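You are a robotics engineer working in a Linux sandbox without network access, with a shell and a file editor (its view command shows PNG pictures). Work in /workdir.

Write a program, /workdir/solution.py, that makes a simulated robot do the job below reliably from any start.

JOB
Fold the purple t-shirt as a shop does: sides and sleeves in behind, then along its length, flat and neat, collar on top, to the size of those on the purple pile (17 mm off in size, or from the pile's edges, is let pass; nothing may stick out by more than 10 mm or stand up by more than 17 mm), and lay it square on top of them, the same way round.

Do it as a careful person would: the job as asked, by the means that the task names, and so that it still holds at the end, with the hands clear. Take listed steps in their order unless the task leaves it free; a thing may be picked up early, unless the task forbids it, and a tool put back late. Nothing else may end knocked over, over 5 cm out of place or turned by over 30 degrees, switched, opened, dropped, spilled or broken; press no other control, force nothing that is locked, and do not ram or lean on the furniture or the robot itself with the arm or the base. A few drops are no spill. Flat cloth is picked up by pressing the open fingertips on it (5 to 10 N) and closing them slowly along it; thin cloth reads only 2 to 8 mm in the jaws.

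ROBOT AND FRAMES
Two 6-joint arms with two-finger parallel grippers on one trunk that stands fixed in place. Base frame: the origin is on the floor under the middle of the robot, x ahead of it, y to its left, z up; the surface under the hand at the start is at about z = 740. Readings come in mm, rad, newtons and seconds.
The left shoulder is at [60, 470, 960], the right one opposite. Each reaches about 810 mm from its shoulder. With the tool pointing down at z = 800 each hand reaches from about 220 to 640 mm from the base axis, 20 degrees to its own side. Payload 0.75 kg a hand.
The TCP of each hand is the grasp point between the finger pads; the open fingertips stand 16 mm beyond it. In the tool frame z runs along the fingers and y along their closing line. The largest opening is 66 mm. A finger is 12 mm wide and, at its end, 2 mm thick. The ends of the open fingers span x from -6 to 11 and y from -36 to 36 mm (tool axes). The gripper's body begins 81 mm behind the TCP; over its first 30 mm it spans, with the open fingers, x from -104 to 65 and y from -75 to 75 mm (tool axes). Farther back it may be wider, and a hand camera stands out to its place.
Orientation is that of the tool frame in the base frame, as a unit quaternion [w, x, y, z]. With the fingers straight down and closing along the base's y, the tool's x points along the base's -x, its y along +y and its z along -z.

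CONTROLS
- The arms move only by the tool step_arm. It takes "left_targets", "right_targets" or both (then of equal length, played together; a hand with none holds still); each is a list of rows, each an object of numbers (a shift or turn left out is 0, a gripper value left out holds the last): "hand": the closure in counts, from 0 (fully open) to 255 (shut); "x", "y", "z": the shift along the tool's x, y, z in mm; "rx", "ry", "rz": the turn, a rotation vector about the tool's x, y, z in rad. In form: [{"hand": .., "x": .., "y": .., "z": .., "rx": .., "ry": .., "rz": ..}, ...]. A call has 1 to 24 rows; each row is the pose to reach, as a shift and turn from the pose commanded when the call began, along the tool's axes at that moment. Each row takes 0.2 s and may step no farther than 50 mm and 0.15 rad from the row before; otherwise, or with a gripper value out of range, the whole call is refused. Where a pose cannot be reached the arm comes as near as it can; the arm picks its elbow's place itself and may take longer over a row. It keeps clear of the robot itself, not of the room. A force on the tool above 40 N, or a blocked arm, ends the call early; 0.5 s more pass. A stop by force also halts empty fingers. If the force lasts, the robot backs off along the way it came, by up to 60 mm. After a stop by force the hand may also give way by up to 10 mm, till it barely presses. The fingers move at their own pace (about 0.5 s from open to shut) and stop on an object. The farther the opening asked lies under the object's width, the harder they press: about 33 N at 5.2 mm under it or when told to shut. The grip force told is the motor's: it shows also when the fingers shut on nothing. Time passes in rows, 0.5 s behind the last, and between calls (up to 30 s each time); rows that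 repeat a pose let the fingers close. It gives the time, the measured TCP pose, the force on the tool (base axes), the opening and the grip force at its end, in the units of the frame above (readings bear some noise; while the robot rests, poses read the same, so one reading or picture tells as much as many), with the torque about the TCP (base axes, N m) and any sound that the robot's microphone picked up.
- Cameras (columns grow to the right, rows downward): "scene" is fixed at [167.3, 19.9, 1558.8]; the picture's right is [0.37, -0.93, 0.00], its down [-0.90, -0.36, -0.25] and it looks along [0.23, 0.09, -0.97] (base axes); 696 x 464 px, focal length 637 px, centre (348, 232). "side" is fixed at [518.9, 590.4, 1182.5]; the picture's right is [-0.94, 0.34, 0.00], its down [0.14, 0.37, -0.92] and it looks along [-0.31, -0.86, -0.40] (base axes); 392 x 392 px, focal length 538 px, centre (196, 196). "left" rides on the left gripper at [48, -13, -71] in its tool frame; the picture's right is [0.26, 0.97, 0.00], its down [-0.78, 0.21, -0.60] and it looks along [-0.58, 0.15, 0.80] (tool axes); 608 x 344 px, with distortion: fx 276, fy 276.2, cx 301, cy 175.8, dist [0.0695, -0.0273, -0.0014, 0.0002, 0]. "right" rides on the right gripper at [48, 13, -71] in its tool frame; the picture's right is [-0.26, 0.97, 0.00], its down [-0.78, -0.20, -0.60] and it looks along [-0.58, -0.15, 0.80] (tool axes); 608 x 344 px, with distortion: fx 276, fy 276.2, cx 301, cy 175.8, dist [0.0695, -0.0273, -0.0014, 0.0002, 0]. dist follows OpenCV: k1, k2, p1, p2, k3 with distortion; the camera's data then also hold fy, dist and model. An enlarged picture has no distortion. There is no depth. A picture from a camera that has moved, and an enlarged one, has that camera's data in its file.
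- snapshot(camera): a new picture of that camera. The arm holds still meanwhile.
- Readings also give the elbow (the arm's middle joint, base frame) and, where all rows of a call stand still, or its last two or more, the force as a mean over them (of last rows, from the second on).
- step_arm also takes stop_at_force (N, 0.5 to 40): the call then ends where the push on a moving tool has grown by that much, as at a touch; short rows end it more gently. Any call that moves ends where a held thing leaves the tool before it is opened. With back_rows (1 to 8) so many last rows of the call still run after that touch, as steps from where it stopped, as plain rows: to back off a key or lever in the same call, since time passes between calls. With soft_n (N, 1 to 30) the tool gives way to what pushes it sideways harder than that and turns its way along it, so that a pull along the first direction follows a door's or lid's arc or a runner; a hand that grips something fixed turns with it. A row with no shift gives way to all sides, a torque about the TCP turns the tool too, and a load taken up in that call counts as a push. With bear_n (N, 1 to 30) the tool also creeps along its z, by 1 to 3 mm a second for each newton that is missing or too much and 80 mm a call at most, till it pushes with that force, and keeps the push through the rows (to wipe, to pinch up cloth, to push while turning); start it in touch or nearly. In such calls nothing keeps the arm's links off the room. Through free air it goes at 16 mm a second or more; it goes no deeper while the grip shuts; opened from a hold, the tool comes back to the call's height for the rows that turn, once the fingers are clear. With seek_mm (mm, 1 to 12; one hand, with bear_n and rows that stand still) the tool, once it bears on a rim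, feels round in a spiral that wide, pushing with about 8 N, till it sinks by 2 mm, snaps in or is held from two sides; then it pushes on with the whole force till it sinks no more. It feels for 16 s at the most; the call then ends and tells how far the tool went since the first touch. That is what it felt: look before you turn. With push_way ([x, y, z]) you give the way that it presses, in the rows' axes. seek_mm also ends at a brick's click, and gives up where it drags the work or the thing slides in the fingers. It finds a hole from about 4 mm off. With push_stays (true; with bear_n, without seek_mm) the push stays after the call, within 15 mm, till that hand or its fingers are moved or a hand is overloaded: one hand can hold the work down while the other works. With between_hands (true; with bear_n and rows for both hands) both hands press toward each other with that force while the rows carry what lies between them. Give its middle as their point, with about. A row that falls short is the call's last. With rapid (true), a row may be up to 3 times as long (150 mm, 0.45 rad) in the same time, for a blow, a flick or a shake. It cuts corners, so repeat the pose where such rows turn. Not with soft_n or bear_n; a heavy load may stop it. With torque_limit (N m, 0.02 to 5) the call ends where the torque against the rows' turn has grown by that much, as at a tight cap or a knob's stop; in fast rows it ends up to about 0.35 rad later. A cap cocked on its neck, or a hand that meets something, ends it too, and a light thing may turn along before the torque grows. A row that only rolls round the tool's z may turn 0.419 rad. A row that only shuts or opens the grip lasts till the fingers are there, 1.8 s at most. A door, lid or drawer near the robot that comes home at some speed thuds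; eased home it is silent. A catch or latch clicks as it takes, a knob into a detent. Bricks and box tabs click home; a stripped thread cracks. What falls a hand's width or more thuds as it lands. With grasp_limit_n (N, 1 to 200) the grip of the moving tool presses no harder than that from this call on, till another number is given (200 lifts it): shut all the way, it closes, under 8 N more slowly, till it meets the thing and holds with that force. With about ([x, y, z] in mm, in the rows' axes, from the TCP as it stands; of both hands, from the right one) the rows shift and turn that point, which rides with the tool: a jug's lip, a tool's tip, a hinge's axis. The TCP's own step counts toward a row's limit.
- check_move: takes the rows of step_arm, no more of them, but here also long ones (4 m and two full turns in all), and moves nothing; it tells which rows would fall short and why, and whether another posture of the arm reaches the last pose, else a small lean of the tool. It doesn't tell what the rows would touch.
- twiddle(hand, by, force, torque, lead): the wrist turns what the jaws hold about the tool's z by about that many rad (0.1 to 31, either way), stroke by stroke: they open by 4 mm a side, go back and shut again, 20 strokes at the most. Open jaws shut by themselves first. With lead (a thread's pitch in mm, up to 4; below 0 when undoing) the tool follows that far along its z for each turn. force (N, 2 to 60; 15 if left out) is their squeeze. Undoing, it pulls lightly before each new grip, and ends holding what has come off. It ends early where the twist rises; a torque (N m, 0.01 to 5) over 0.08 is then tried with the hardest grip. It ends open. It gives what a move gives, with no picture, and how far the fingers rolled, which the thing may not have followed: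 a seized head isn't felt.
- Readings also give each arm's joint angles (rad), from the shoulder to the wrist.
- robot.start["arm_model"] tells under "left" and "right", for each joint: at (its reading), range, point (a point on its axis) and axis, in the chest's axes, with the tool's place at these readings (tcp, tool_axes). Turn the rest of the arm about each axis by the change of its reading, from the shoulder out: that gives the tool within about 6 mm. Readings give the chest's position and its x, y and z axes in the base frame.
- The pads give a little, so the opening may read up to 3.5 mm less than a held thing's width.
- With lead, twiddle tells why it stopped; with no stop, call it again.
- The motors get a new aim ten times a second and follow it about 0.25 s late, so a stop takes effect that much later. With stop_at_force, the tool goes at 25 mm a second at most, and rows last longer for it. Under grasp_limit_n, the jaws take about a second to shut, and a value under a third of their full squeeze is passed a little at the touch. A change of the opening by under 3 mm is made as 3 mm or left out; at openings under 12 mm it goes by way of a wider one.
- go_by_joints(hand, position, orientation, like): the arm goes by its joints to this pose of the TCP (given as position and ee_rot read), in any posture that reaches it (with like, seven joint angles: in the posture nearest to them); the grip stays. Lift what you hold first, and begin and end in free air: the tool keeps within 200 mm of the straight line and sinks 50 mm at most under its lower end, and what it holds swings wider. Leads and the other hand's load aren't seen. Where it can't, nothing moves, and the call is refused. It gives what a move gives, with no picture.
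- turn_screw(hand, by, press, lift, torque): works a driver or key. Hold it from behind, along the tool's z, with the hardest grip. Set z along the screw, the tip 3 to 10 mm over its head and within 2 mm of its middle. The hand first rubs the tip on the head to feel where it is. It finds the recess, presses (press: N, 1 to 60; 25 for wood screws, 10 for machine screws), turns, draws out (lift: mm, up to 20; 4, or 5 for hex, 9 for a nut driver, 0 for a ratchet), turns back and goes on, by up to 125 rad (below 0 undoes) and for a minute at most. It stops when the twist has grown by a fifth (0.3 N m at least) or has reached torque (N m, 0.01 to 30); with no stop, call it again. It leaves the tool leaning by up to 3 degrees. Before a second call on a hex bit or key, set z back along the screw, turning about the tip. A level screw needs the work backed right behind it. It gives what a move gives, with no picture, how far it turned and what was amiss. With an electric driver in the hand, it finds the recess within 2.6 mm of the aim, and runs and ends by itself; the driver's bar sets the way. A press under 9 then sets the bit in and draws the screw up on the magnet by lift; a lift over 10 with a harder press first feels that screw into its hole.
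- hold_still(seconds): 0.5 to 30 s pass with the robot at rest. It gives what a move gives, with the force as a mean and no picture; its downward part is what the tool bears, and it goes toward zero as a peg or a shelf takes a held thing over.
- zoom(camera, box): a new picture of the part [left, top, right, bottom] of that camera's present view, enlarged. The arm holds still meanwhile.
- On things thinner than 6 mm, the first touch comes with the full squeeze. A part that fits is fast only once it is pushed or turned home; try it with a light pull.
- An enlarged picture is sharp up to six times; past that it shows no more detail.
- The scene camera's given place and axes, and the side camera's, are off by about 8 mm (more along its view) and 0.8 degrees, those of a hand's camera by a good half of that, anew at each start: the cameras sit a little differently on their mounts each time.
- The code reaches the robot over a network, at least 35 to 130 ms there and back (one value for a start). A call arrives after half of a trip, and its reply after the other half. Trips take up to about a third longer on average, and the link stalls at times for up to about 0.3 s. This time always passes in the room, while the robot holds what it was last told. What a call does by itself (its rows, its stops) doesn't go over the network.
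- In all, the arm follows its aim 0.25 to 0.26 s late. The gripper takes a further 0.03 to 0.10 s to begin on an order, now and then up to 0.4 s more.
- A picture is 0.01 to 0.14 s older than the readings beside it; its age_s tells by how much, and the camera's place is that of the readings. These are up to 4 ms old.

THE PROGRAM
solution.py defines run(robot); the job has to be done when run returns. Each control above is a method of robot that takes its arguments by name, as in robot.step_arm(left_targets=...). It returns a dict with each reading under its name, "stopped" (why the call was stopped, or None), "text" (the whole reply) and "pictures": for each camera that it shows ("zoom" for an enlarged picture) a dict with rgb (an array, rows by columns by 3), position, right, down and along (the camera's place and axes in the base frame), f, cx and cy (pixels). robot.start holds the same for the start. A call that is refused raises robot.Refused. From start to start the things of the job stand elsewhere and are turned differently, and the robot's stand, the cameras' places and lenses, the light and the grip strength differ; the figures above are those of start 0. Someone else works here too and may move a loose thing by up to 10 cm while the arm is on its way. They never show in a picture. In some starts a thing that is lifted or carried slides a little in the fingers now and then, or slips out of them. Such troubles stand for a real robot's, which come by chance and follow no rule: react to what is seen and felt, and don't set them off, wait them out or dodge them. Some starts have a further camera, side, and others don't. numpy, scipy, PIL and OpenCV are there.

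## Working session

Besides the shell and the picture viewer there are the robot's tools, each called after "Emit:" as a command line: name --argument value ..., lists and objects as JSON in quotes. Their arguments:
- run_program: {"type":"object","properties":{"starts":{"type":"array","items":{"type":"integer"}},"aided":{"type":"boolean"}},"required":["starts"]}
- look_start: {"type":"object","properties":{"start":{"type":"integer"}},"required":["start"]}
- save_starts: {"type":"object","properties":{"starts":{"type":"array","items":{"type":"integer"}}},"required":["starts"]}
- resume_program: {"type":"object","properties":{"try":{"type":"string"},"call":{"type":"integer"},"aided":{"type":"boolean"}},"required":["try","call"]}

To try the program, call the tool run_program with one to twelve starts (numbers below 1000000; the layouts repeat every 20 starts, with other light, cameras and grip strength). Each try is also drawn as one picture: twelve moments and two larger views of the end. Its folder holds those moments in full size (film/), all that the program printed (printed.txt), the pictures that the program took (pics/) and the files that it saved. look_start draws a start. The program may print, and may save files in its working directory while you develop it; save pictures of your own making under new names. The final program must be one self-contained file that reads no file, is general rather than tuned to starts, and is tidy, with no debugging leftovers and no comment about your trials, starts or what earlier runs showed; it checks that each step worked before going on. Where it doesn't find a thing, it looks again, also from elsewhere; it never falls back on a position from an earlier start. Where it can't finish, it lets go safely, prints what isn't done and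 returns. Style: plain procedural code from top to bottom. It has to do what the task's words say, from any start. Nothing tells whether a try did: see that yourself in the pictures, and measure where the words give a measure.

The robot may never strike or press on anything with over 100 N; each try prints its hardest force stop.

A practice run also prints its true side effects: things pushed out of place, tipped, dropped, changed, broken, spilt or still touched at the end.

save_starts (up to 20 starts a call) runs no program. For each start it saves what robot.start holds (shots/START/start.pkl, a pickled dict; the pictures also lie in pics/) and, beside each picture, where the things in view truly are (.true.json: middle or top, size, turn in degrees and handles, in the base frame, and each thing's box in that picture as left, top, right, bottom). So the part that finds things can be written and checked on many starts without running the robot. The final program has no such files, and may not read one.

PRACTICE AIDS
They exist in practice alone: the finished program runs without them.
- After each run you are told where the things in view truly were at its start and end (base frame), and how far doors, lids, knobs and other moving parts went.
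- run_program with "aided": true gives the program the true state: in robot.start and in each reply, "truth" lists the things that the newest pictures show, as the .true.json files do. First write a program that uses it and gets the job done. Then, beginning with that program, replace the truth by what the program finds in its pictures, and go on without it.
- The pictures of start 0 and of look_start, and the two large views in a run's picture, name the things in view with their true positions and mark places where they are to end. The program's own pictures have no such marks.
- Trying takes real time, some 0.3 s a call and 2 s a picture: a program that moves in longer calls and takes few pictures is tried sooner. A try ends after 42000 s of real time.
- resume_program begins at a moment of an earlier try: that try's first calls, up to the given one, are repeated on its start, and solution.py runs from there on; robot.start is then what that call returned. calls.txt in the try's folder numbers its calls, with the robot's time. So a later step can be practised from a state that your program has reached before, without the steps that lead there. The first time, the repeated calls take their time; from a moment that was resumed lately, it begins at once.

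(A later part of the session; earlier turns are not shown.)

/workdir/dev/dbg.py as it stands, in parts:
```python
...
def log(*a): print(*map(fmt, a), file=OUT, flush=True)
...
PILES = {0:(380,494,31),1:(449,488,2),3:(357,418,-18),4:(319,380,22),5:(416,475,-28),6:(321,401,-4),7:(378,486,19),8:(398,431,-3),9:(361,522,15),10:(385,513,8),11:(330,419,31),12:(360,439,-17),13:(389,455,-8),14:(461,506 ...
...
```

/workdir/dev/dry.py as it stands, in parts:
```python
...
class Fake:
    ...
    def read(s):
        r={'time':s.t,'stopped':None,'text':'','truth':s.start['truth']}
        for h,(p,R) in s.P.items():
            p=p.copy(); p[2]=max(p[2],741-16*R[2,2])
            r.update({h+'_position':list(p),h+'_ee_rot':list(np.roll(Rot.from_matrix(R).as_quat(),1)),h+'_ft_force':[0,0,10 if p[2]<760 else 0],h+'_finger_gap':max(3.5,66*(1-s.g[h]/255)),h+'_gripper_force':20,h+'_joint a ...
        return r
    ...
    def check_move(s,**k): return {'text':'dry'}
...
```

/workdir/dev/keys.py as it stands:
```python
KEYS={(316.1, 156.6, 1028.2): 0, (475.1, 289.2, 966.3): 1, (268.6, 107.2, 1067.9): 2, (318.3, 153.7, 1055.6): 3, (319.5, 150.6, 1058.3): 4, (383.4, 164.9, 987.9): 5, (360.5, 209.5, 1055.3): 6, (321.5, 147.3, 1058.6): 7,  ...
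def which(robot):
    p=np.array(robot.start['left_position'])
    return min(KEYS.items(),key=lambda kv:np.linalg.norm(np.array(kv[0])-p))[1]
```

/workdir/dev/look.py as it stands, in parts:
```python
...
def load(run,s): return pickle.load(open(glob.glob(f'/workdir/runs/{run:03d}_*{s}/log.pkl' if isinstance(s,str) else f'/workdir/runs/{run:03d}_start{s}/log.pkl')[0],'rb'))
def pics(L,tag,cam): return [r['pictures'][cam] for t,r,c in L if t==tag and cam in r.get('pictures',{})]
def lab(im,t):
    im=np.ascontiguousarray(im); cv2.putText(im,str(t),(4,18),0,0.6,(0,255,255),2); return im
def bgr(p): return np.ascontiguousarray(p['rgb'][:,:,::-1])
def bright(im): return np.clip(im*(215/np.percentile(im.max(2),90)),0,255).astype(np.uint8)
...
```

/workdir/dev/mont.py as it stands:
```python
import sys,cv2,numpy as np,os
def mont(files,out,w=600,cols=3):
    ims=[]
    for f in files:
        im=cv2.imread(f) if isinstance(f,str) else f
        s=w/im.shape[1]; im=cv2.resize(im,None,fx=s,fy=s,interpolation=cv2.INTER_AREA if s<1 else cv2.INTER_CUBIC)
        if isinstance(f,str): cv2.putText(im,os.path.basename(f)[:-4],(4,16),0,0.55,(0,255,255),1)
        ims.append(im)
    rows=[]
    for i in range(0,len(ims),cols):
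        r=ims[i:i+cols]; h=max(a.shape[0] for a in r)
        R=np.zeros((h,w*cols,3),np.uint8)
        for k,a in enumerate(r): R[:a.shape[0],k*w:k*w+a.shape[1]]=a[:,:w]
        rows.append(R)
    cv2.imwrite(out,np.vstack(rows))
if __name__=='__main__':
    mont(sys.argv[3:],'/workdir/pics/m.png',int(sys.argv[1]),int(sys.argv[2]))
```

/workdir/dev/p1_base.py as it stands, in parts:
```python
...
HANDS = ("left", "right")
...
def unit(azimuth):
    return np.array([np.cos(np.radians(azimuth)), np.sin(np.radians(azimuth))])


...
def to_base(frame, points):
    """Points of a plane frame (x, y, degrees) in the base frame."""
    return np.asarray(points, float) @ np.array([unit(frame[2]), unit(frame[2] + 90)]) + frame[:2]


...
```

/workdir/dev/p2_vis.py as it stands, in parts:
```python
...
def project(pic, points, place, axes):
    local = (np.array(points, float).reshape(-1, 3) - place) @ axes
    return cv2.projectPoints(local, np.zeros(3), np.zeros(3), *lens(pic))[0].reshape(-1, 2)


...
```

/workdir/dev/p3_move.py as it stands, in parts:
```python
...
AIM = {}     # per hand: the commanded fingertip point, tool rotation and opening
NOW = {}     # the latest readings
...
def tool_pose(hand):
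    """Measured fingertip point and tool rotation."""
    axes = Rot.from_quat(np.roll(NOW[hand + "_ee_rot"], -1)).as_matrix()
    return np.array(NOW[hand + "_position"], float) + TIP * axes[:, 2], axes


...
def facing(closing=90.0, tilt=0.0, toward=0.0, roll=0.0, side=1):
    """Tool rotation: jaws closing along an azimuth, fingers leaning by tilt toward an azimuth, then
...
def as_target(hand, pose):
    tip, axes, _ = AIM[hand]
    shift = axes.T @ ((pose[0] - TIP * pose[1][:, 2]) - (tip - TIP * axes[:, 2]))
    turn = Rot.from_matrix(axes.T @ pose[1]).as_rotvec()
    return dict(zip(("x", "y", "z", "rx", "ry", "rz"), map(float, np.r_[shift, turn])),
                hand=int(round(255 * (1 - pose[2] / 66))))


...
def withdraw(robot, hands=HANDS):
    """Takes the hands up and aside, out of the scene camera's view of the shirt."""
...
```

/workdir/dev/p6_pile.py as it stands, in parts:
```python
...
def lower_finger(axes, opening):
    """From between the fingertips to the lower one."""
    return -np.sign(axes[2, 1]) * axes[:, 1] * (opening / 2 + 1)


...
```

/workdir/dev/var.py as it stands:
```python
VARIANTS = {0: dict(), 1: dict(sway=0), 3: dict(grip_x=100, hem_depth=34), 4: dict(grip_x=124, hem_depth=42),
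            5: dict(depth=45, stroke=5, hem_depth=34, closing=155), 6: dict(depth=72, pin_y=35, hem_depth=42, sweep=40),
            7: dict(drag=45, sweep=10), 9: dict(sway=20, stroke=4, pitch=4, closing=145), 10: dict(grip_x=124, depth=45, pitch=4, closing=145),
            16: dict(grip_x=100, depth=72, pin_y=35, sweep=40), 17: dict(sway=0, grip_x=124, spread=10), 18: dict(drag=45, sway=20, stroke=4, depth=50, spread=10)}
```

View /workdir/pics/m.png

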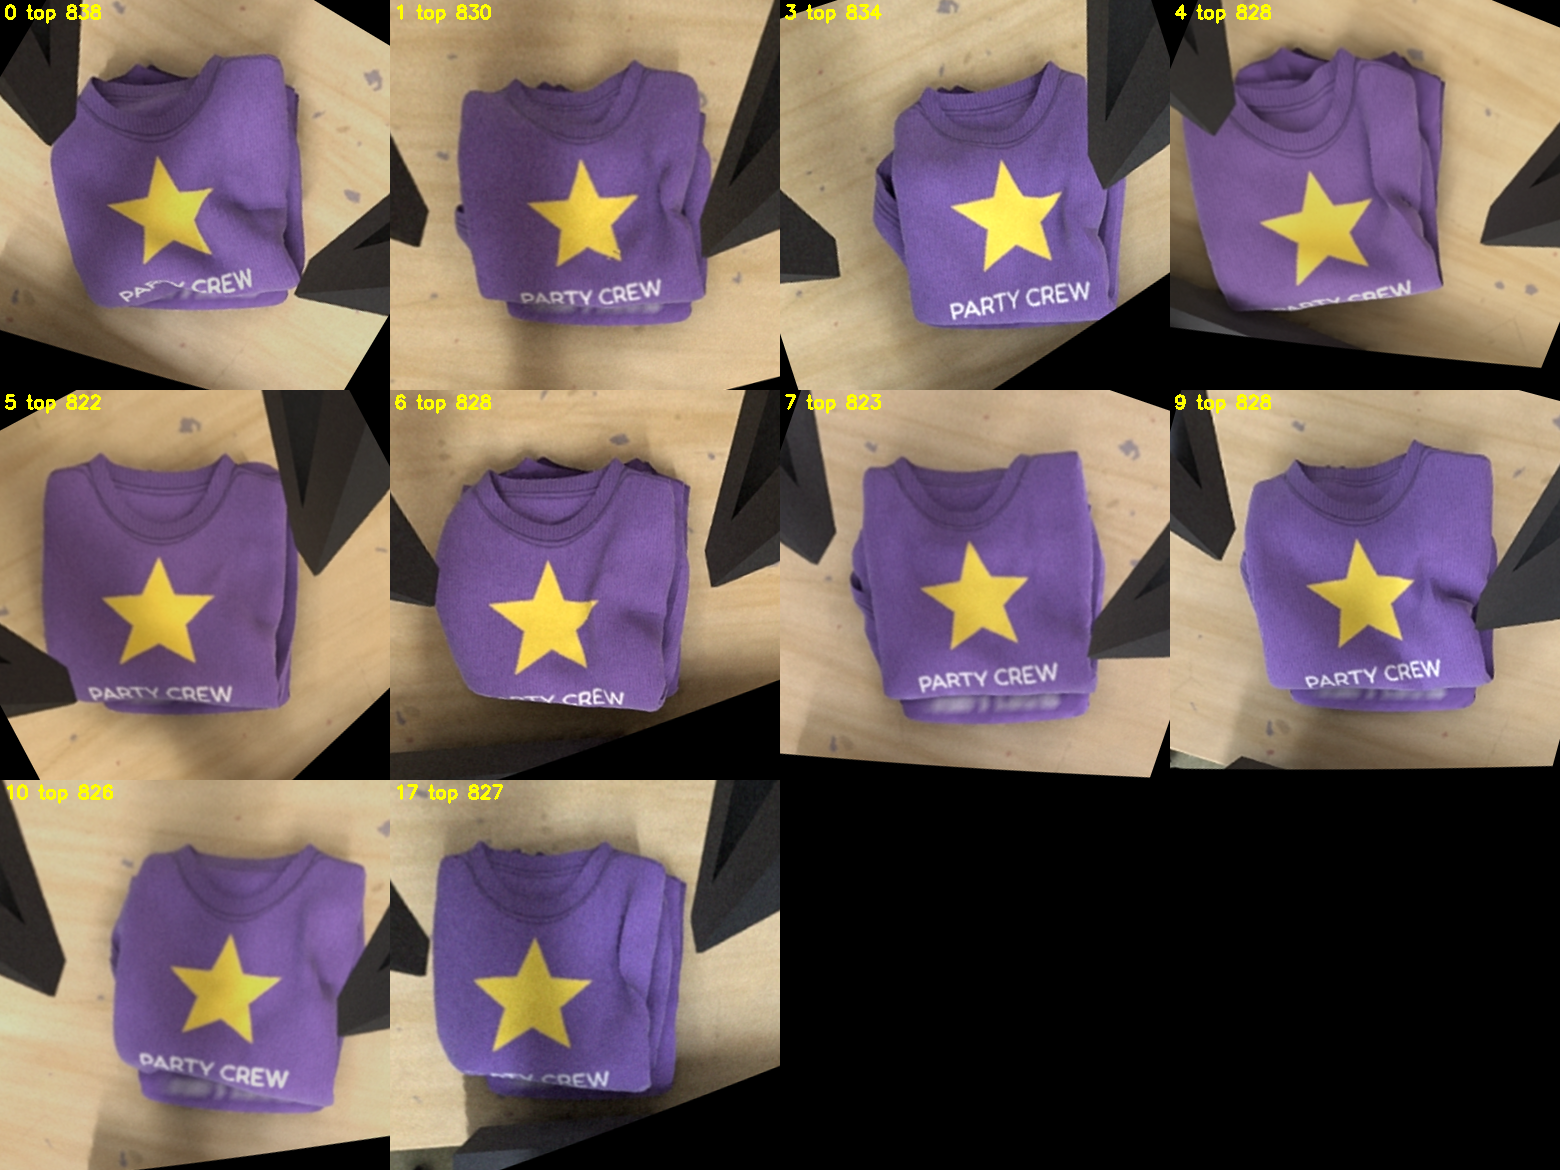

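```bash
cd /workdir/dev; cat dry2.py; cat dry.py | head -80; cat mkx.sh; grep -l check_move *.py; python3 -c "
import pickle
s=pickle.load(open('/workdir/shots/0/start.pkl','rb'))
print(s.keys())
for j in s['arm_model']['left'].items() if isinstance(s['arm_model']['left'],dict) else enumerate(s['arm_model']['left']): print(j)
"; cat /workdir/shots/0/pics/*scene*.true.json | head -60
```

```text
import sys,os,numpy as np
from dry import Fake
os.makedirs('/tmp/dry',exist_ok=True); os.chdir('/tmp/dry')
for n in sys.argv[1:]:
    g={}; exec(compile(open('/workdir/solution.py').read(),'sol','exec'),g); g['DRY']=True
    f=Fake(int(n))
    def loc(robot,creases,guess=None,part=None): return (np.array([200,19.7,0.]) if guess is None else np.array(guess,float)),None
    g['locate_shirt']=loc; g['corner_near']=lambda pic,e,*a,**k:e; g['fit_shape']=lambda p,poly,fr,*a,**k:np.array(fr,float)
    g['side_line']=lambda *a,**k:np.array([4/431,90.5]); g['fingertip_in']=lambda p,e,*a:e[:2]; g['calibrate_mount']=lambda *a:None
    g['calibrate_scene']=lambda p,f:(g['SCENE'].update(place=p['place'],axes=p['axes']),f)[1]
    def edges(pic,z=0,sh=0):
        fr=sys._getframe(1); L=fr.f_locals
        if fr.f_code.co_name=='scoop': return g['to_base'](L['edge_frame'],np.c_[np.zeros(60),np.linspace(-44,44,60)])
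        return np.c_[np.full(60,236+218.),np.linspace(-20,90,60)]
    g['edge_points']=edges; E=iter([-8,436,-8,-8,275,275,52,275]); g['end_of']=lambda p,f,span,*a:next(E)
    print('start',n); g['run'](f); print(' time',round(f.t),'calls',f.calls)
import sys,pickle,numpy as np,os,copy
from scipy.spatial.transform import Rotation as Rot
from scipy.optimize import least_squares
class Fake:
    class Refused(Exception): pass
    def __init__(s,n):
        s.start=pickle.load(open(f'/workdir/shots/{n}/start.pkl','rb')); s.t=0; s.calls=0
        import json,glob
        s.start['truth']=json.load(open(glob.glob(f'/workdir/shots/{n}/pics/*scene*.true.json')[0]))['things']
        s.q={h:np.array(s.start[h+'_joint angles']) for h in ('left','right')}
        s.P={h:(np.array(s.start[h+'_position']),Rot.from_quat(np.roll(s.start[h+'_ee_rot'],-1)).as_matrix()) for h in s.q}
        s.g={h:0 for h in s.q}; s.dry=True
    def fk(s,h,q):
        m=s.start['arm_model'][h]; p=np.array(m['tcp'],float); R=np.array(m['tool_axes']).T
        for j in range(6,-1,-1):
            if j==2: continue
            a=np.array(m['axis'][j]); Q=Rot.from_rotvec(a/np.linalg.norm(a)*(q[j]-m['at'][j])).as_matrix(); c=np.array(m['point'][j])
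            p=c+Q@(p-c); R=Q@R
        return p+[0,0,960],R
    def ik(s,h,p,R):
        lim=np.array(s.start['arm_model'][h]['range']); lim[2]=[-1e-3,1e-3]
        def f(q):
            a,B=s.fk(h,q); return np.r_[a-p,200*Rot.from_matrix(B@R.T).as_rotvec(),0.3*(q-s.q[h])]
        r=least_squares(f,np.clip(s.q[h],lim[:,0]+1e-6,lim[:,1]-1e-6),bounds=lim.T,xtol=1e-5,ftol=1e-5)
        s.q[h]=r.x; return np.linalg.norm(r.fun[:6]),np.delete(np.minimum(r.x-lim[:,0],lim[:,1]-r.x),2).min()
    def read(s):
        r={'time':s.t,'stopped':None,'text':'','truth':s.start['truth']}
        for h,(p,R) in s.P.items():
            p=p.copy(); p[2]=max(p[2],741-16*R[2,2])
            r.update({h+'_position':list(p),h+'_ee_rot':list(np.roll(Rot.from_matrix(R).as_quat(),1)),h+'_ft_force':[0,0,10 if p[2]<760 else 0],h+'_finger_gap':max(3.5,66*(1-s.g[h]/255)),h+'_gripper_force':20,h+'_joint angles':list(s.q[h])})
        return r
    def step_arm(s,left_targets=None,right_targets=None,**k):
        if k.get('stop_at_force')==8:
            h='left' if left_targets else 'right'; s.P[h]=(s.P[h][0]-[0,0,17],s.P[h][1]); return {**s.read(),'stopped':'as was asked',h+'_finger_gap':54}
        s.calls+=1; import traceback; who='>'.join(f.name for f in traceback.extract_stack()[2:-3])
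        for h,rows in (('left',left_targets),('right',right_targets)):
            if not rows: continue
            p0,R0=s.P[h]; worst=[0,9,0,9,999]; pp,Rp=p0,R0
            for w in rows:
                p=p0+R0@[w['x'],w['y'],w['z']]; R=R0@Rot.from_rotvec([w['rx'],w['ry'],w['rz']]).as_matrix(); s.g[h]=w['hand']
                if np.linalg.norm(p-pp)>50 or Rot.from_matrix(Rp.T@R).magnitude()>0.15: print('  ROW TOO LONG',who,h)
                pp,Rp=p,R
                e,m=s.ik(h,p,R); d=np.linalg.norm(p-200*R[:,2]-[60,470 if h=='left' else -470,960])
                pz=p.copy(); pz[2]=max(p[2],741-16*R[2,2])
                B=pz+np.array([[60,(-3 if h=="left" else 3),-65],[60,(-23 if h=="left" else 23),-65],[22,75,-81],[22,-75,-81],[-22,75,-81],[-22,-75,-81],[-104,22,-95],[-104,-22,-95]])@R.T
                slab=np.maximum(B[:,0]-180,B[:,2]-833).min()
                worst=[max(worst[0],e),min(worst[1],m),max(worst[2],d),min(worst[3],abs(s.q[h][5])),min(worst[4],slab,B[:,2].min()-742)]
            s.P[h]=(p,R)
            if worst[0]>3 or worst[1]<0.04 or worst[2]>582 or worst[3]<0.25 or worst[4]<float(os.environ.get('CL',-3)): print(f'  call {s.calls} {who} {h} to {np.round(p+16*R[:,2])} err {worst[0]:.0f} jmargin {worst[1]:.2f} wrist {worst[2]:.0f} q6 {worst[3]:.2f} clear {worst[4]:.0f}')
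        s.t+=0.5+0.2*len(left_targets or right_targets); return s.read()
    def snapshot(s,camera): return {'pictures':{camera:s.start['pictures'].get(camera,s.start['pictures']['scene'])},'truth':s.start['truth']}
    def hold_still(s,**k): return s.read()
    def check_move(s,**k): return {'text':'dry'}
if __name__=='__main__':
    os.makedirs('/tmp/dry',exist_ok=True); os.chdir('/tmp/dry')
    for n in sys.argv[1:]:
        g={}; exec(compile(open('/workdir/solution.py').read(),'sol','exec'),g); g['DRY']=int(os.environ.get('DRY',1))
        f=Fake(int(n)); print('start',n); g['run'](f); print(' time',round(f.t),'calls',f.calls)
#!/bin/bash
cd /workdir/dev
cat p[1-6]_*.py $1 keys.py var.py dbg.py > ../solution.py; python3 -m py_compile ../solution.py; date
dry.py
lib0.py
dict_keys(['stopped', 'text', 'time', 'left_position', 'left_ee_rot', 'left_ft_force', 'left_torque', 'left_finger_gap', 'left_gripper_force', 'left_joint angles', 'left_elbow', 'right_position', 'right_ee_rot', 'right_ft_force', 'right_torque', 'right_finger_gap', 'right_gripper_force', 'right_joint angles', 'right_elbow', 'chest position', 'chest axes', 'pictures', 'arm_model'])
('at', [0.88453, 0.16598, 0.0, 1.46555, 0.00262, 1.52507, 0.88122])
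('range', [[-3.05433, 3.05433], [-1.81514, 1.22173], [0.0, 0.0], [0.03491, 3.10669], [-3.05433, 3.05433], [-1.8326, 2.19911], [-3.05433, 3.05433]])
('point', [[60.0, 470.0, -48.1], [60.0, 470.0, 0.0], [60.0, 470.0, 0.0], [128.6, 386.2, 286.0], [255.1, 231.8, 273.9], [318.4, 154.6, 267.8], [317.2, 155.6, 163.1]])
('axis', [[0.0, 0.0, -1.0], [0.7736, 0.6336, 0.0], [0.0, 0.0, 0.0], [0.7736, 0.6336, 0.0], [-0.6325, 0.7722, 0.0606], [0.7735, 0.6338, -0.0026], [0.0115, -0.0099, 0.9999]])
('slides', [False, False, False, False, False, False, False])
('tcp', [316.1, 156.5, 68.1])
('tool_axes', [[-0.9999, 0.0024, 0.0107], [0.0025, 0.9999, 0.0099], [-0.0107, 0.0099, -0.9999]])
{"time_s": 0.0, "things": [{"name": "purple t-shirt", "centre": [431.0, 20.0, 742.0], "corners": [[546.0, 272.0, 743.0], [200.0, 186.0, 742.0], [200.0, -147.0, 742.0], [546.0, -232.0, 743.0]], "top_z": 748.0, "own_corners": [[200.0, -147.0, 742.0], [200.0, 186.0, 742.0], [546.0, 272.0, 743.0], [546.0, -232.0, 743.0]], "lies_open": 1.0, "neck": [634.0, 20.0, 742.0], "box": [229, 39, 599, 404]}, {"name": "folded purple t-shirt", "centre": [380.0, 494.0, 771.0], "size": [189.0, 229.0, 21.0], "yaw": -59.0, "tilt": 0, "foot_top_z": [761.0, 782.0], "box": [0, 96, 140, 177]}, {"name": "folded purple t-shirt", "centre": [392.0, 489.0, 750.0], "size": [189.0, 229.0, 21.0], "yaw": -62.0, "tilt": 0, "foot_top_z": [738.0, 762.0], "box": [57, 119, 145, 176]}]}
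```

View /workdir/start0/pics/000_scene.png

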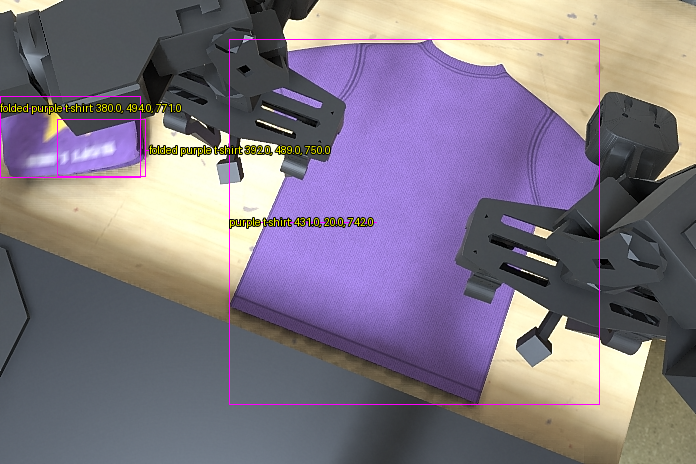

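```bash
cd /workdir/dev; cat > x2.py <<'EOF'
def chk(robot, poses):
    r = robot.r.check_move(left_targets=[as_target("left", [np.array(t, float), a, o]) for t, a, o in poses])
    return r["text"].replace("\n", " ")

def run(robot):
    NOW.update(robot.start)
    for hand in HANDS:
        AIM[hand] = [*tool_pose(hand), 66]
    withdraw(robot)
    for flip in (0, 180):
        for az in (0, -30, -60):
            for tilt in (45, 58):
                for x in (245, 280, 315, 350):
                    for y in (0, 100):
                        ax = facing(az + flip, tilt, az)
                        tip = np.array([x, y, 742.]) - lower_finger(ax, 56)
                        log("A", flip, az, tilt, x, y, chk(robot, [([380, 100, 900], facing(az + flip), 56), (tip + [0, 0, 60], ax, 56), (tip, ax, 56)])[:330])
    for flip in (0, 180):
        for n in (4, 6, 17, 3, 11, 0, 1):
            p = np.array(PILES[n], float)
            for daz in (0, 35, -35):
                for tilt in (15, 30, 45, 60):
                    az = p[2] + daz
                    ax = facing(az + flip, tilt, az)
                    tip = np.r_[to_base(p, [-112 + 25, 0]), 797]
                    out = tip + np.r_[-35 * unit(az), 5]
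                    log("B", flip, n, daz, tilt, chk(robot, [([400, 450, 900], facing(az + flip), 0), (tip + [60, 0, 60], ax, 0), (tip, ax, 0), (out, ax, 30)])[:330])
EOF
./mkx.sh x2.py
```

```text
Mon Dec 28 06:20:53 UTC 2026
```

Emit:
run_program --starts '[0]' --aided true

```text
start 0: the program ran to its end; ended at 19 s after 265 calls; force stops 0; side effects: none; picture: runs/020_start0/film.png
truly, at the start (base frame, mm): purple t-shirt middle [431.0, 20.0, 742.0], its own corners (two of the hem, then the upper outer ends) [[200.0, -147.0, 742.0], [200.0, 186.0, 742.0], [546.0, 272.0, 743.0], [546.0, -232.0, 743.0]], the middle of its top edge [634.0, 20.0, 742.0], 100% lying open; folded purple t-shirt middle [380.0, 494.0, 771.0], turned -59.0 degrees; folded purple t-shirt middle [392.0, 489.0, 750.0], turned -62.0 degrees
truly, at the end (base frame, mm): purple t-shirt middle [431.0, 20.0, 742.0], its own corners (two of the hem, then the upper outer ends) [[200.0, -147.0, 742.0], [200.0, 186.0, 742.0], [546.0, 272.0, 743.0], [546.0, -232.0, 743.0]], the middle of its top edge [634.0, 20.0, 742.0], 100% lying open; folded purple t-shirt middle [380.0, 494.0, 771.0], turned -59.0 degrees; folded purple t-shirt middle [392.0, 489.0, 750.0], turned -62.0 degrees; confetti tube middle [570.0, -474.0, 845.0], turned -95.0 degrees
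```

```bash
cd /workdir/runs/020_start0; grep -E '^(A|B)' out.txt | sed -n '1,4p;100,104p' ; grep -E '^(A|B)' out.txt | cut -d' ' -f7- | sed 's/[0-9.]\+/N/g' | sort | uniq -c | sort -rn | head -20
```

```text
A 0.0 0.0 45.0 245.0 0.0 left hand would fall short: row 3 (row 3: the arm would meet the robot's body; short by 56.0 mm and 0.0 rad; no clear posture reaches the last pose from here)
A 0.0 0.0 45.0 245.0 100.0 left hand would fall short: row 3 (row 3: the arm would meet the robot's body; short by 59.0 mm and 0.0 rad; no clear posture reaches the last pose from here)
A 0.0 0.0 45.0 280.0 0.0 left hand would fall short: row 3 (row 3: the arm would meet the robot's body; short by 44.0 mm and 0.0 rad; no clear posture reaches the last pose from here; it does with the tool turned by [0.0, 0.262, 0.0] rad about the base axes)
A 0.0 0.0 45.0 280.0 100.0 left hand would fall short: row 3 (row 3: the arm would meet the robot's body; short by 45.0 mm and 0.0 rad; no clear posture reaches the last pose from here; it does with the tool turned by [0.0, 0.262, 0.0] rad about the base axes)
B 0.0 4.0 0.0 60.0 left hand would fall short: row 3, 4 (row 3: the arm would meet the robot's body; short by 72.0 mm and 0.0 rad; no clear posture reaches the last pose from here)
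B 0.0 4.0 35.0 15.0 left hand would fall short: row 4 (row 4: the arm would meet the robot's body; short by 13.0 mm and 0.0 rad; no clear posture reaches the last pose from here; it does with the tool turned by [-0.227, 0.14, 0.0] rad about the base axes)
B 0.0 4.0 35.0 30.0 left hand would fall short: row 3, 4 (row 3: the arm would meet the robot's body; short by 9.0 mm and 0.0 rad; no clear posture reaches the last pose from here; it does with the tool turned by [-0.436, 0.279, -0.017] rad about the base axes)
B 0.0 4.0 35.0 45.0 left hand would fall short: row 3, 4 (row 3: the arm would meet the robot's body; short by 23.0 mm and 0.0 rad; no clear posture reaches the last pose from here)
B 0.0 4.0 35.0 60.0 left hand would fall short: row 3, 4 (row 3: the arm would meet the robot's body; short by 34.0 mm and 0.0 rad; no clear posture reaches the last pose from here)
     46 hand would fall short: row N, N (row N: the arm would meet the robot's body; short by N mm and N rad; no clear posture reaches the last pose from here)
     28 hand would fall short: row N, N, N (row N: joint N at its end (N is at the shoulder); short by N mm and N rad; no clear posture reaches the last pose from here)
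     27 row is in reach
     21 left hand would fall short: row N, N (row N: joint N at its end (N is at the shoulder); short by N mm and N rad; another posture of the arm reaches the last pose)
     14 left hand would fall short: row N, N (row N: the arm can't take that pose from this posture; short by N mm and N rad; another posture of the arm reaches the last pose)
     13 every row is in reach
     10 left hand would fall short: row N, N (row N: joint N at its end (N is at the shoulder); short by N mm and N rad; no clear posture reaches the last pose from here)
      9 hand would fall short: row N, N, N (row N: the arm can't take that pose from this posture; short by N mm and N rad; no clear posture reaches the last pose from here)
      9 hand would fall short: row N, N, N (row N: joint N at its end (N is at the shoulder); short by N mm and N rad; another posture of the arm reaches the last pose)
      7 left hand would fall short: row N (row N: the arm would meet the robot's body; short by N mm and N rad; no clear posture reaches the last pose from here; it does with the tool turned by [N, N, N] rad about the base axes)
      6 left hand would fall short: row N, N (row N: the arm would meet the robot's body; short by N mm and N rad; no clear posture reaches the last pose from here)
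      6 hand would fall short: row N, N (row N: joint N at its end (N is at the shoulder); short by N mm and N rad; no clear posture reaches the last pose from here)
      5 hand would fall short: row N (row N: the arm would meet the robot's body; short by N mm and N rad; no clear posture reaches the last pose from here; it does with the tool turned by [N, N, N] rad about the base axes)
      5 hand would fall short: row N (row N: the arm would meet the robot's body; short by N mm and N rad; no clear posture reaches the last pose from here; it does with the tool turned by [-N, N, N] rad about the base axes)
      5 hand would fall short: row N (row N: the arm would meet the robot's body; short by N mm and N rad; no clear posture reaches the last pose from here; it does with the tool turned by [-N, N, -N] rad about the base axes)
      4 left hand would fall short: row N, N (row N: the arm can't take that pose from this posture; short by N mm and N rad; no clear posture reaches the last pose from here; it does with the tool turned by [N, N, N] rad about the base axes)
      4 left hand would fall short: row N, N (row N: the arm can't take that pose from this posture; short by N mm and N rad; no clear posture reaches the last pose from here; it does with the tool turned by [-N, N, -N] rad about the base axes)
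      4 left hand would fall short: row N (row N: the arm would meet the robot's body; short by N mm and N rad; no clear posture reaches the last pose from here)
      4 hand would fall short: row N, N, N (row N: the arm would meet the robot's body; short by N mm and N rad; no clear posture reaches the last pose from here)
      3 left hand would fall short: row N, N (row N: the arm would meet the robot's body; short by N mm and N rad; no clear posture reaches the last pose from here; it does with the tool turned by [N, N, -N] rad about the base axes)
```

```bash
cd /workdir/runs/020_start0; cat > /workdir/dev/ck.py <<'EOF'
import re,sys,collections
rows=collections.OrderedDict()
for l in open(sys.argv[1]):
    if l[0] not in 'ABCD' or l[1]!=' ': continue
    w=l.split(); n=int(sys.argv[2+'ABCD'.index(l[0])]); k=int(sys.argv[-1])
    key=tuple(w[:1]+[str(int(float(v))) for v in w[1:n+1]]); t=' '.join(w[n+1:])
    if 'every row' in t: c='ok'
    else:
        r=re.search(r'row (\d)',t)[1]; mm=re.search(r'short by ([0-9]+)',t)[1]
        c=('body' if 'body' in t else 'j'+re.search(r'joint (\d)',t)[1] if 'joint' in t else 'post')+f'@{r}:{mm}'+('*' if 'another posture' in t else '')
    rows.setdefault(key[:-k] if l[0]=='A' else key[:-1],[]).append(c)
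for k,v in rows.items(): print(' '.join(k).ljust(18),' '.join(c.ljust(11) for c in v))
EOF
python3 /workdir/dev/ck.py out.txt 5 4 2
```

```text
A 0 0 45           body@3:56   body@3:59   body@3:44   body@3:45   ok          ok          ok          ok         
A 0 0 58           body@2:19   body@2:18   body@2:9    body@2:8    body@3:11*  body@3:13*  ok          ok         
A 0 -30 45         body@3:61   body@3:61   body@3:41   body@3:43   ok          ok          ok          ok         
A 0 -30 58         body@2:18   body@2:17   body@2:6    body@2:6    body@3:13   body@3:15   ok          ok         
A 0 -60 45         post@2:20   post@2:26   post@2:16   post@2:20   post@2:7*   post@2:16*  post@2:3*   j6@2:10*   
A 0 -60 58         post@2:54   body@2:8    post@2:46   post@2:41   body@3:15   post@2:32   post@2:32*  j6@2:25*   
A 180 0 45         j6@2:72     j6@2:64     j6@2:58     j6@2:48     j6@2:45*    j6@2:35*    j6@2:35*    j6@2:27*   
A 180 0 58         j6@2:93     j6@2:81     j6@2:77     j6@2:63     j6@2:65*    j6@2:49*    j6@2:55*    j6@2:39*   
A 180 -30 45       j6@2:31     j6@2:35     j6@2:22*    j6@2:25*    j6@2:14*    j6@2:18*    j6@2:8*     j6@2:12*   
A 180 -30 58       j6@2:62     j6@2:57     j6@2:50     j6@2:45     j6@2:42*    j6@2:34*    j6@2:34*    j6@2:27*   
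A 180 -60 45       j6@2:11*    body@3:40*  post@2:15*  post@2:20*  post@2:8*   post@2:15*  post@2:4*   post@2:12* 
A 180 -60 58       post@2:53   post@2:51   post@2:43*  post@2:41*  post@2:37*  post@2:33*  post@2:30*  ok         
B 0 4 0            body@3:5    body@3:22   body@3:41   body@3:72  
B 0 4 35           body@4:13   body@3:9    body@3:23   body@3:34  
B 0 4 -35          body@3:5    body@3:24   post@2:30   post@2:59  
B 0 6 0            body@3:24   body@3:53   post@2:17   post@2:48  
B 0 6 35           body@3:9    body@3:25   body@3:42   body@3:72  
B 0 6 -35          body@3:20   j6@3:61     j6@2:36     j6@2:58    
B 0 17 0           body@3:46   body@3:73   j6@2:24     post@2:55  
B 0 17 35          body@3:40   body@3:62   body@2:3    body@2:14  
B 0 17 -35         j6@3:43     j6@2:37     j6@2:65     j6@2:83    
B 0 3 0            body@4:21   j6@3:39     j6@2:16     j6@2:34    
B 0 3 35           body@4:21   body@3:11   body@3:27   body@3:58  
B 0 3 -35          j6@4:36     j6@2:19     j6@2:39     j6@2:51    
B 0 11 0           body@4:21   body@3:9    body@3:34   body@3:61  
B 0 11 35          ok          ok          body@4:7    body@3:10  
B 0 11 -35         body@4:21   body@3:16   body@3:38   body@3:69  
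B 0 0 0            ok          ok          body@4:25   body@4:27  
B 0 0 35           ok          ok          ok          ok         
B 0 0 -35          ok          body@4:18   body@3:8    body@3:37  
B 0 1 0            ok          post@3:26*  ok          post@2:23  
B 0 1 35           ok          ok          ok          ok         
B 0 1 -35          ok          j6@3:80*    j6@2:18*    j6@2:29    
B 180 4 0          j6@3:29     j6@2:28     j6@2:59     j6@2:79    
B 180 4 35         j6@2:61     j6@2:91     j6@2:108    j6@2:118   
B 180 4 -35        body@3:4    j6@3:44     j6@2:23     post@2:57  
B 180 6 0          body@3:25   body@3:53   j6@2:18     post@2:49  
B 180 6 35         j6@3:18     j6@2:23     j6@2:51     j6@2:69    
B 180 6 -35        body@3:19   body@3:39   body@3:64   body@3:79  
B 180 17 0         body@3:48   body@3:74   body@2:12   body@2:27  
B 180 17 35        body@3:42   body@3:64   j6@2:35     j6@2:62    
B 180 17 -35       body@3:19   body@3:34   body@3:53   body@3:79  
B 180 3 0          body@4:20   body@3:11   body@3:27   body@3:67  
B 180 3 35         body@4:21   j6@3:58     j6@2:20     j6@2:37    
B 180 3 -35        ok          ok          body@4:26   body@4:25  
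B 180 11 0         j6@3:33     j6@2:28     j6@2:54     j6@2:70    
B 180 11 35        j6@2:65*    j6@2:87*    j6@2:99     j6@2:107   
B 180 11 -35       body@4:21   j6@3:49     j6@2:22     post@2:47  
B 180 0 0          ok          j6@3:83     j6@2:21     j6@2:32    
B 180 0 35         j6@2:13*    j6@2:33*    j6@2:43*    j6@2:49*   
B 180 0 -35        ok          body@4:18   body@3:4    post@2:25  
B 180 1 0          ok          post@3:26*  ok          body@4:35  
B 180 1 35         ok          j6@3:72*    j6@2:16*    j6@2:26*   
B 180 1 -35        ok          ok          ok          ok         
```

```bash
cd /workdir/dev; cat > tr.py <<'EOF'
from look import *
import sys
exec(open('p1_base.py').read())
exec(open('dbg.py').read().split('def true_pile')[0].split('PILES')[-1].join(['PILES','']))
run=int(sys.argv[1]); first=sys.argv[3]
for s in map(int,sys.argv[2].split(',')):
    L=load(run,s); on=False; last=None
    print('start',s)
    for i,(tag,r,c) in enumerate(L):
        on|=tag==first
        t=[t for t in r.get('truth',[]) if t['name']=='purple t-shirt']
        if on and t and t[0]['own_corners']!=last:
            last=t[0]['own_corners']
            print(i,tag,r.get('time'),np.round(r['left_position']).astype(int).tolist() if 'left_position' in r else '',np.array(last,int).tolist(),np.array(t[0]['neck'],int),t[0]['top_z'])
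EOF
python3 tr.py 19 7 packet; tail -60 ../runs/019_start7/calls.txt | cut -c1-150
```

```text
start 7
92 packet None  [[490, -38, 746], [483, 38, 746], [408, -48, 755], [404, 51, 749]] [489   1 742] 777.0
101 move 98.1 [373, 120, 779] [[491, -37, 746], [484, 39, 745], [410, -48, 746], [404, 51, 749]] [490   2 742] 775.0
102 move 99.4 [383, 103, 782] [[491, -37, 746], [484, 38, 746], [410, -48, 746], [404, 51, 749]] [490   2 742] 775.0
103 move 104.0 [403, 50, 779] [[500, -44, 746], [492, 34, 746], [418, -54, 745], [416, 42, 748]] [498  -4 742] 785.0
104 move 104.7 [407, 47, 779] [[503, -47, 746], [495, 30, 746], [422, -57, 745], [420, 39, 748]] [502  -7 742] 785.0
105 under None  [[504, -48, 746], [496, 30, 746], [422, -58, 745], [420, 39, 748]] [502  -8 742] 785.0
107 move 106.8 [402, 54, 777] [[500, -45, 746], [486, 36, 746], [418, -53, 745], [413, 37, 757]] [495  -3 742] 800.0
108 move 109.5 [406, 58, 777] [[492, -54, 746], [488, 32, 746], [413, -54, 751], [417, 41, 756]] [493  -8 742] 800.0
111 move 112.4 [305, 202, 973] [[411, 186, 779], [357, 245, 922], [339, 179, 869], [330, 202, 956]] [335 265 878] 1014.0
112 move 115.9 [305, 201, 974] [[412, 179, 781], [358, 243, 923], [339, 178, 870], [330, 202, 957]] [339 262 878] 1015.0
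116 move 119.2 [339, 616, 974] [[445, 587, 783], [375, 678, 926], [368, 617, 868], [356, 634, 958]] [355 701 886] 1015.0
117 move 123.8 [400, 444, 803] [[442, 583, 783], [478, 495, 785], [400, 546, 801], [422, 463, 802]] [477 540 782] 845.0
118 laid None  [[442, 583, 783], [478, 494, 785], [400, 546, 801], [422, 463, 802]] [477 540 782] 845.0
119 move 125.0 [397, 447, 808] [[442, 583, 783], [478, 494, 785], [400, 547, 800], [423, 463, 811]] [477 541 782] 831.0
120 move 127.3 [410, 358, 864] [[442, 583, 783], [478, 493, 785], [399, 547, 800], [423, 461, 811]] [477 540 782] 823.0
68 64.2 s snapshot
69 64.3 s snapshot
70 64.4 s snapshot
71 67.3 s step_arm
72 67.4 s snapshot
73 67.4 s snapshot
74 68.6 s step_arm
75 69.7 s step_arm
76 71.4 s step_arm
77 73.6 s step_arm
78 74.7 s step_arm
79 74.8 s snapshot
80 74.8 s snapshot
81 74.9 s snapshot
82 76.4 s step_arm
83 76.5 s snapshot
84 76.6 s snapshot
85 79.4 s step_arm
86 80.1 s step_arm
87 80.2 s snapshot
88 80.2 s snapshot
89 81.2 s step_arm
90 82.9 s step_arm
91 86.2 s step_arm
92 86.3 s snapshot
93 86.3 s snapshot
94 86.4 s snapshot
95 88.3 s step_arm
96 88.4 s snapshot
97 88.5 s snapshot
98 90.2 s step_arm
99 93.0 s step_arm
100 94.7 s step_arm
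101 94.7 s snapshot
102 98.1 s step_arm
103 99.4 s step_arm
104 104.0 s step_arm
105 104.7 s step_arm
106 105.0 s snapshot
107 105.0 s snapshot
108 106.8 s step_arm
109 109.5 s step_arm
110 109.5 s snapshot
111 109.6 s snapshot
112 112.4 s step_arm
113 115.9 s step_arm
114 116.0 s snapshot
115 116.0 s snapshot
116 116.1 s snapshot
117 119.2 s step_arm
118 123.8 s step_arm
119 123.8 s snapshot
120 125.0 s step_arm
121 127.3 s step_arm
122 130.3 s step_arm
123 130.4 s snapshot
124 130.4 s snapshot
125 130.5 s snapshot
126 130.6 s snapshot
127 134.5 s step_arm
```

```bash
cd /workdir/dev; cat > t2.py <<'EOF'
from look import *
exec(open('p1_base.py').read())
ims=[]
for s in (0,1,6,7):
    L=load(19,s)
    p=pics(L,'packet','side')[0]
    c=project(p,[[385,0,750]],p['place'],p['axes'])[0].astype(int)
    im=bright(bgr(p)); im=cv2.getRectSubPix(im,(260,150),tuple(map(float,c)))
    ims.append(lab(cv2.resize(im,None,fx=3,fy=3,interpolation=cv2.INTER_CUBIC),s))
mont(ims,'../pics/m.png',780,2)
EOF
python3 t2.py
```

```text
(no output)
```

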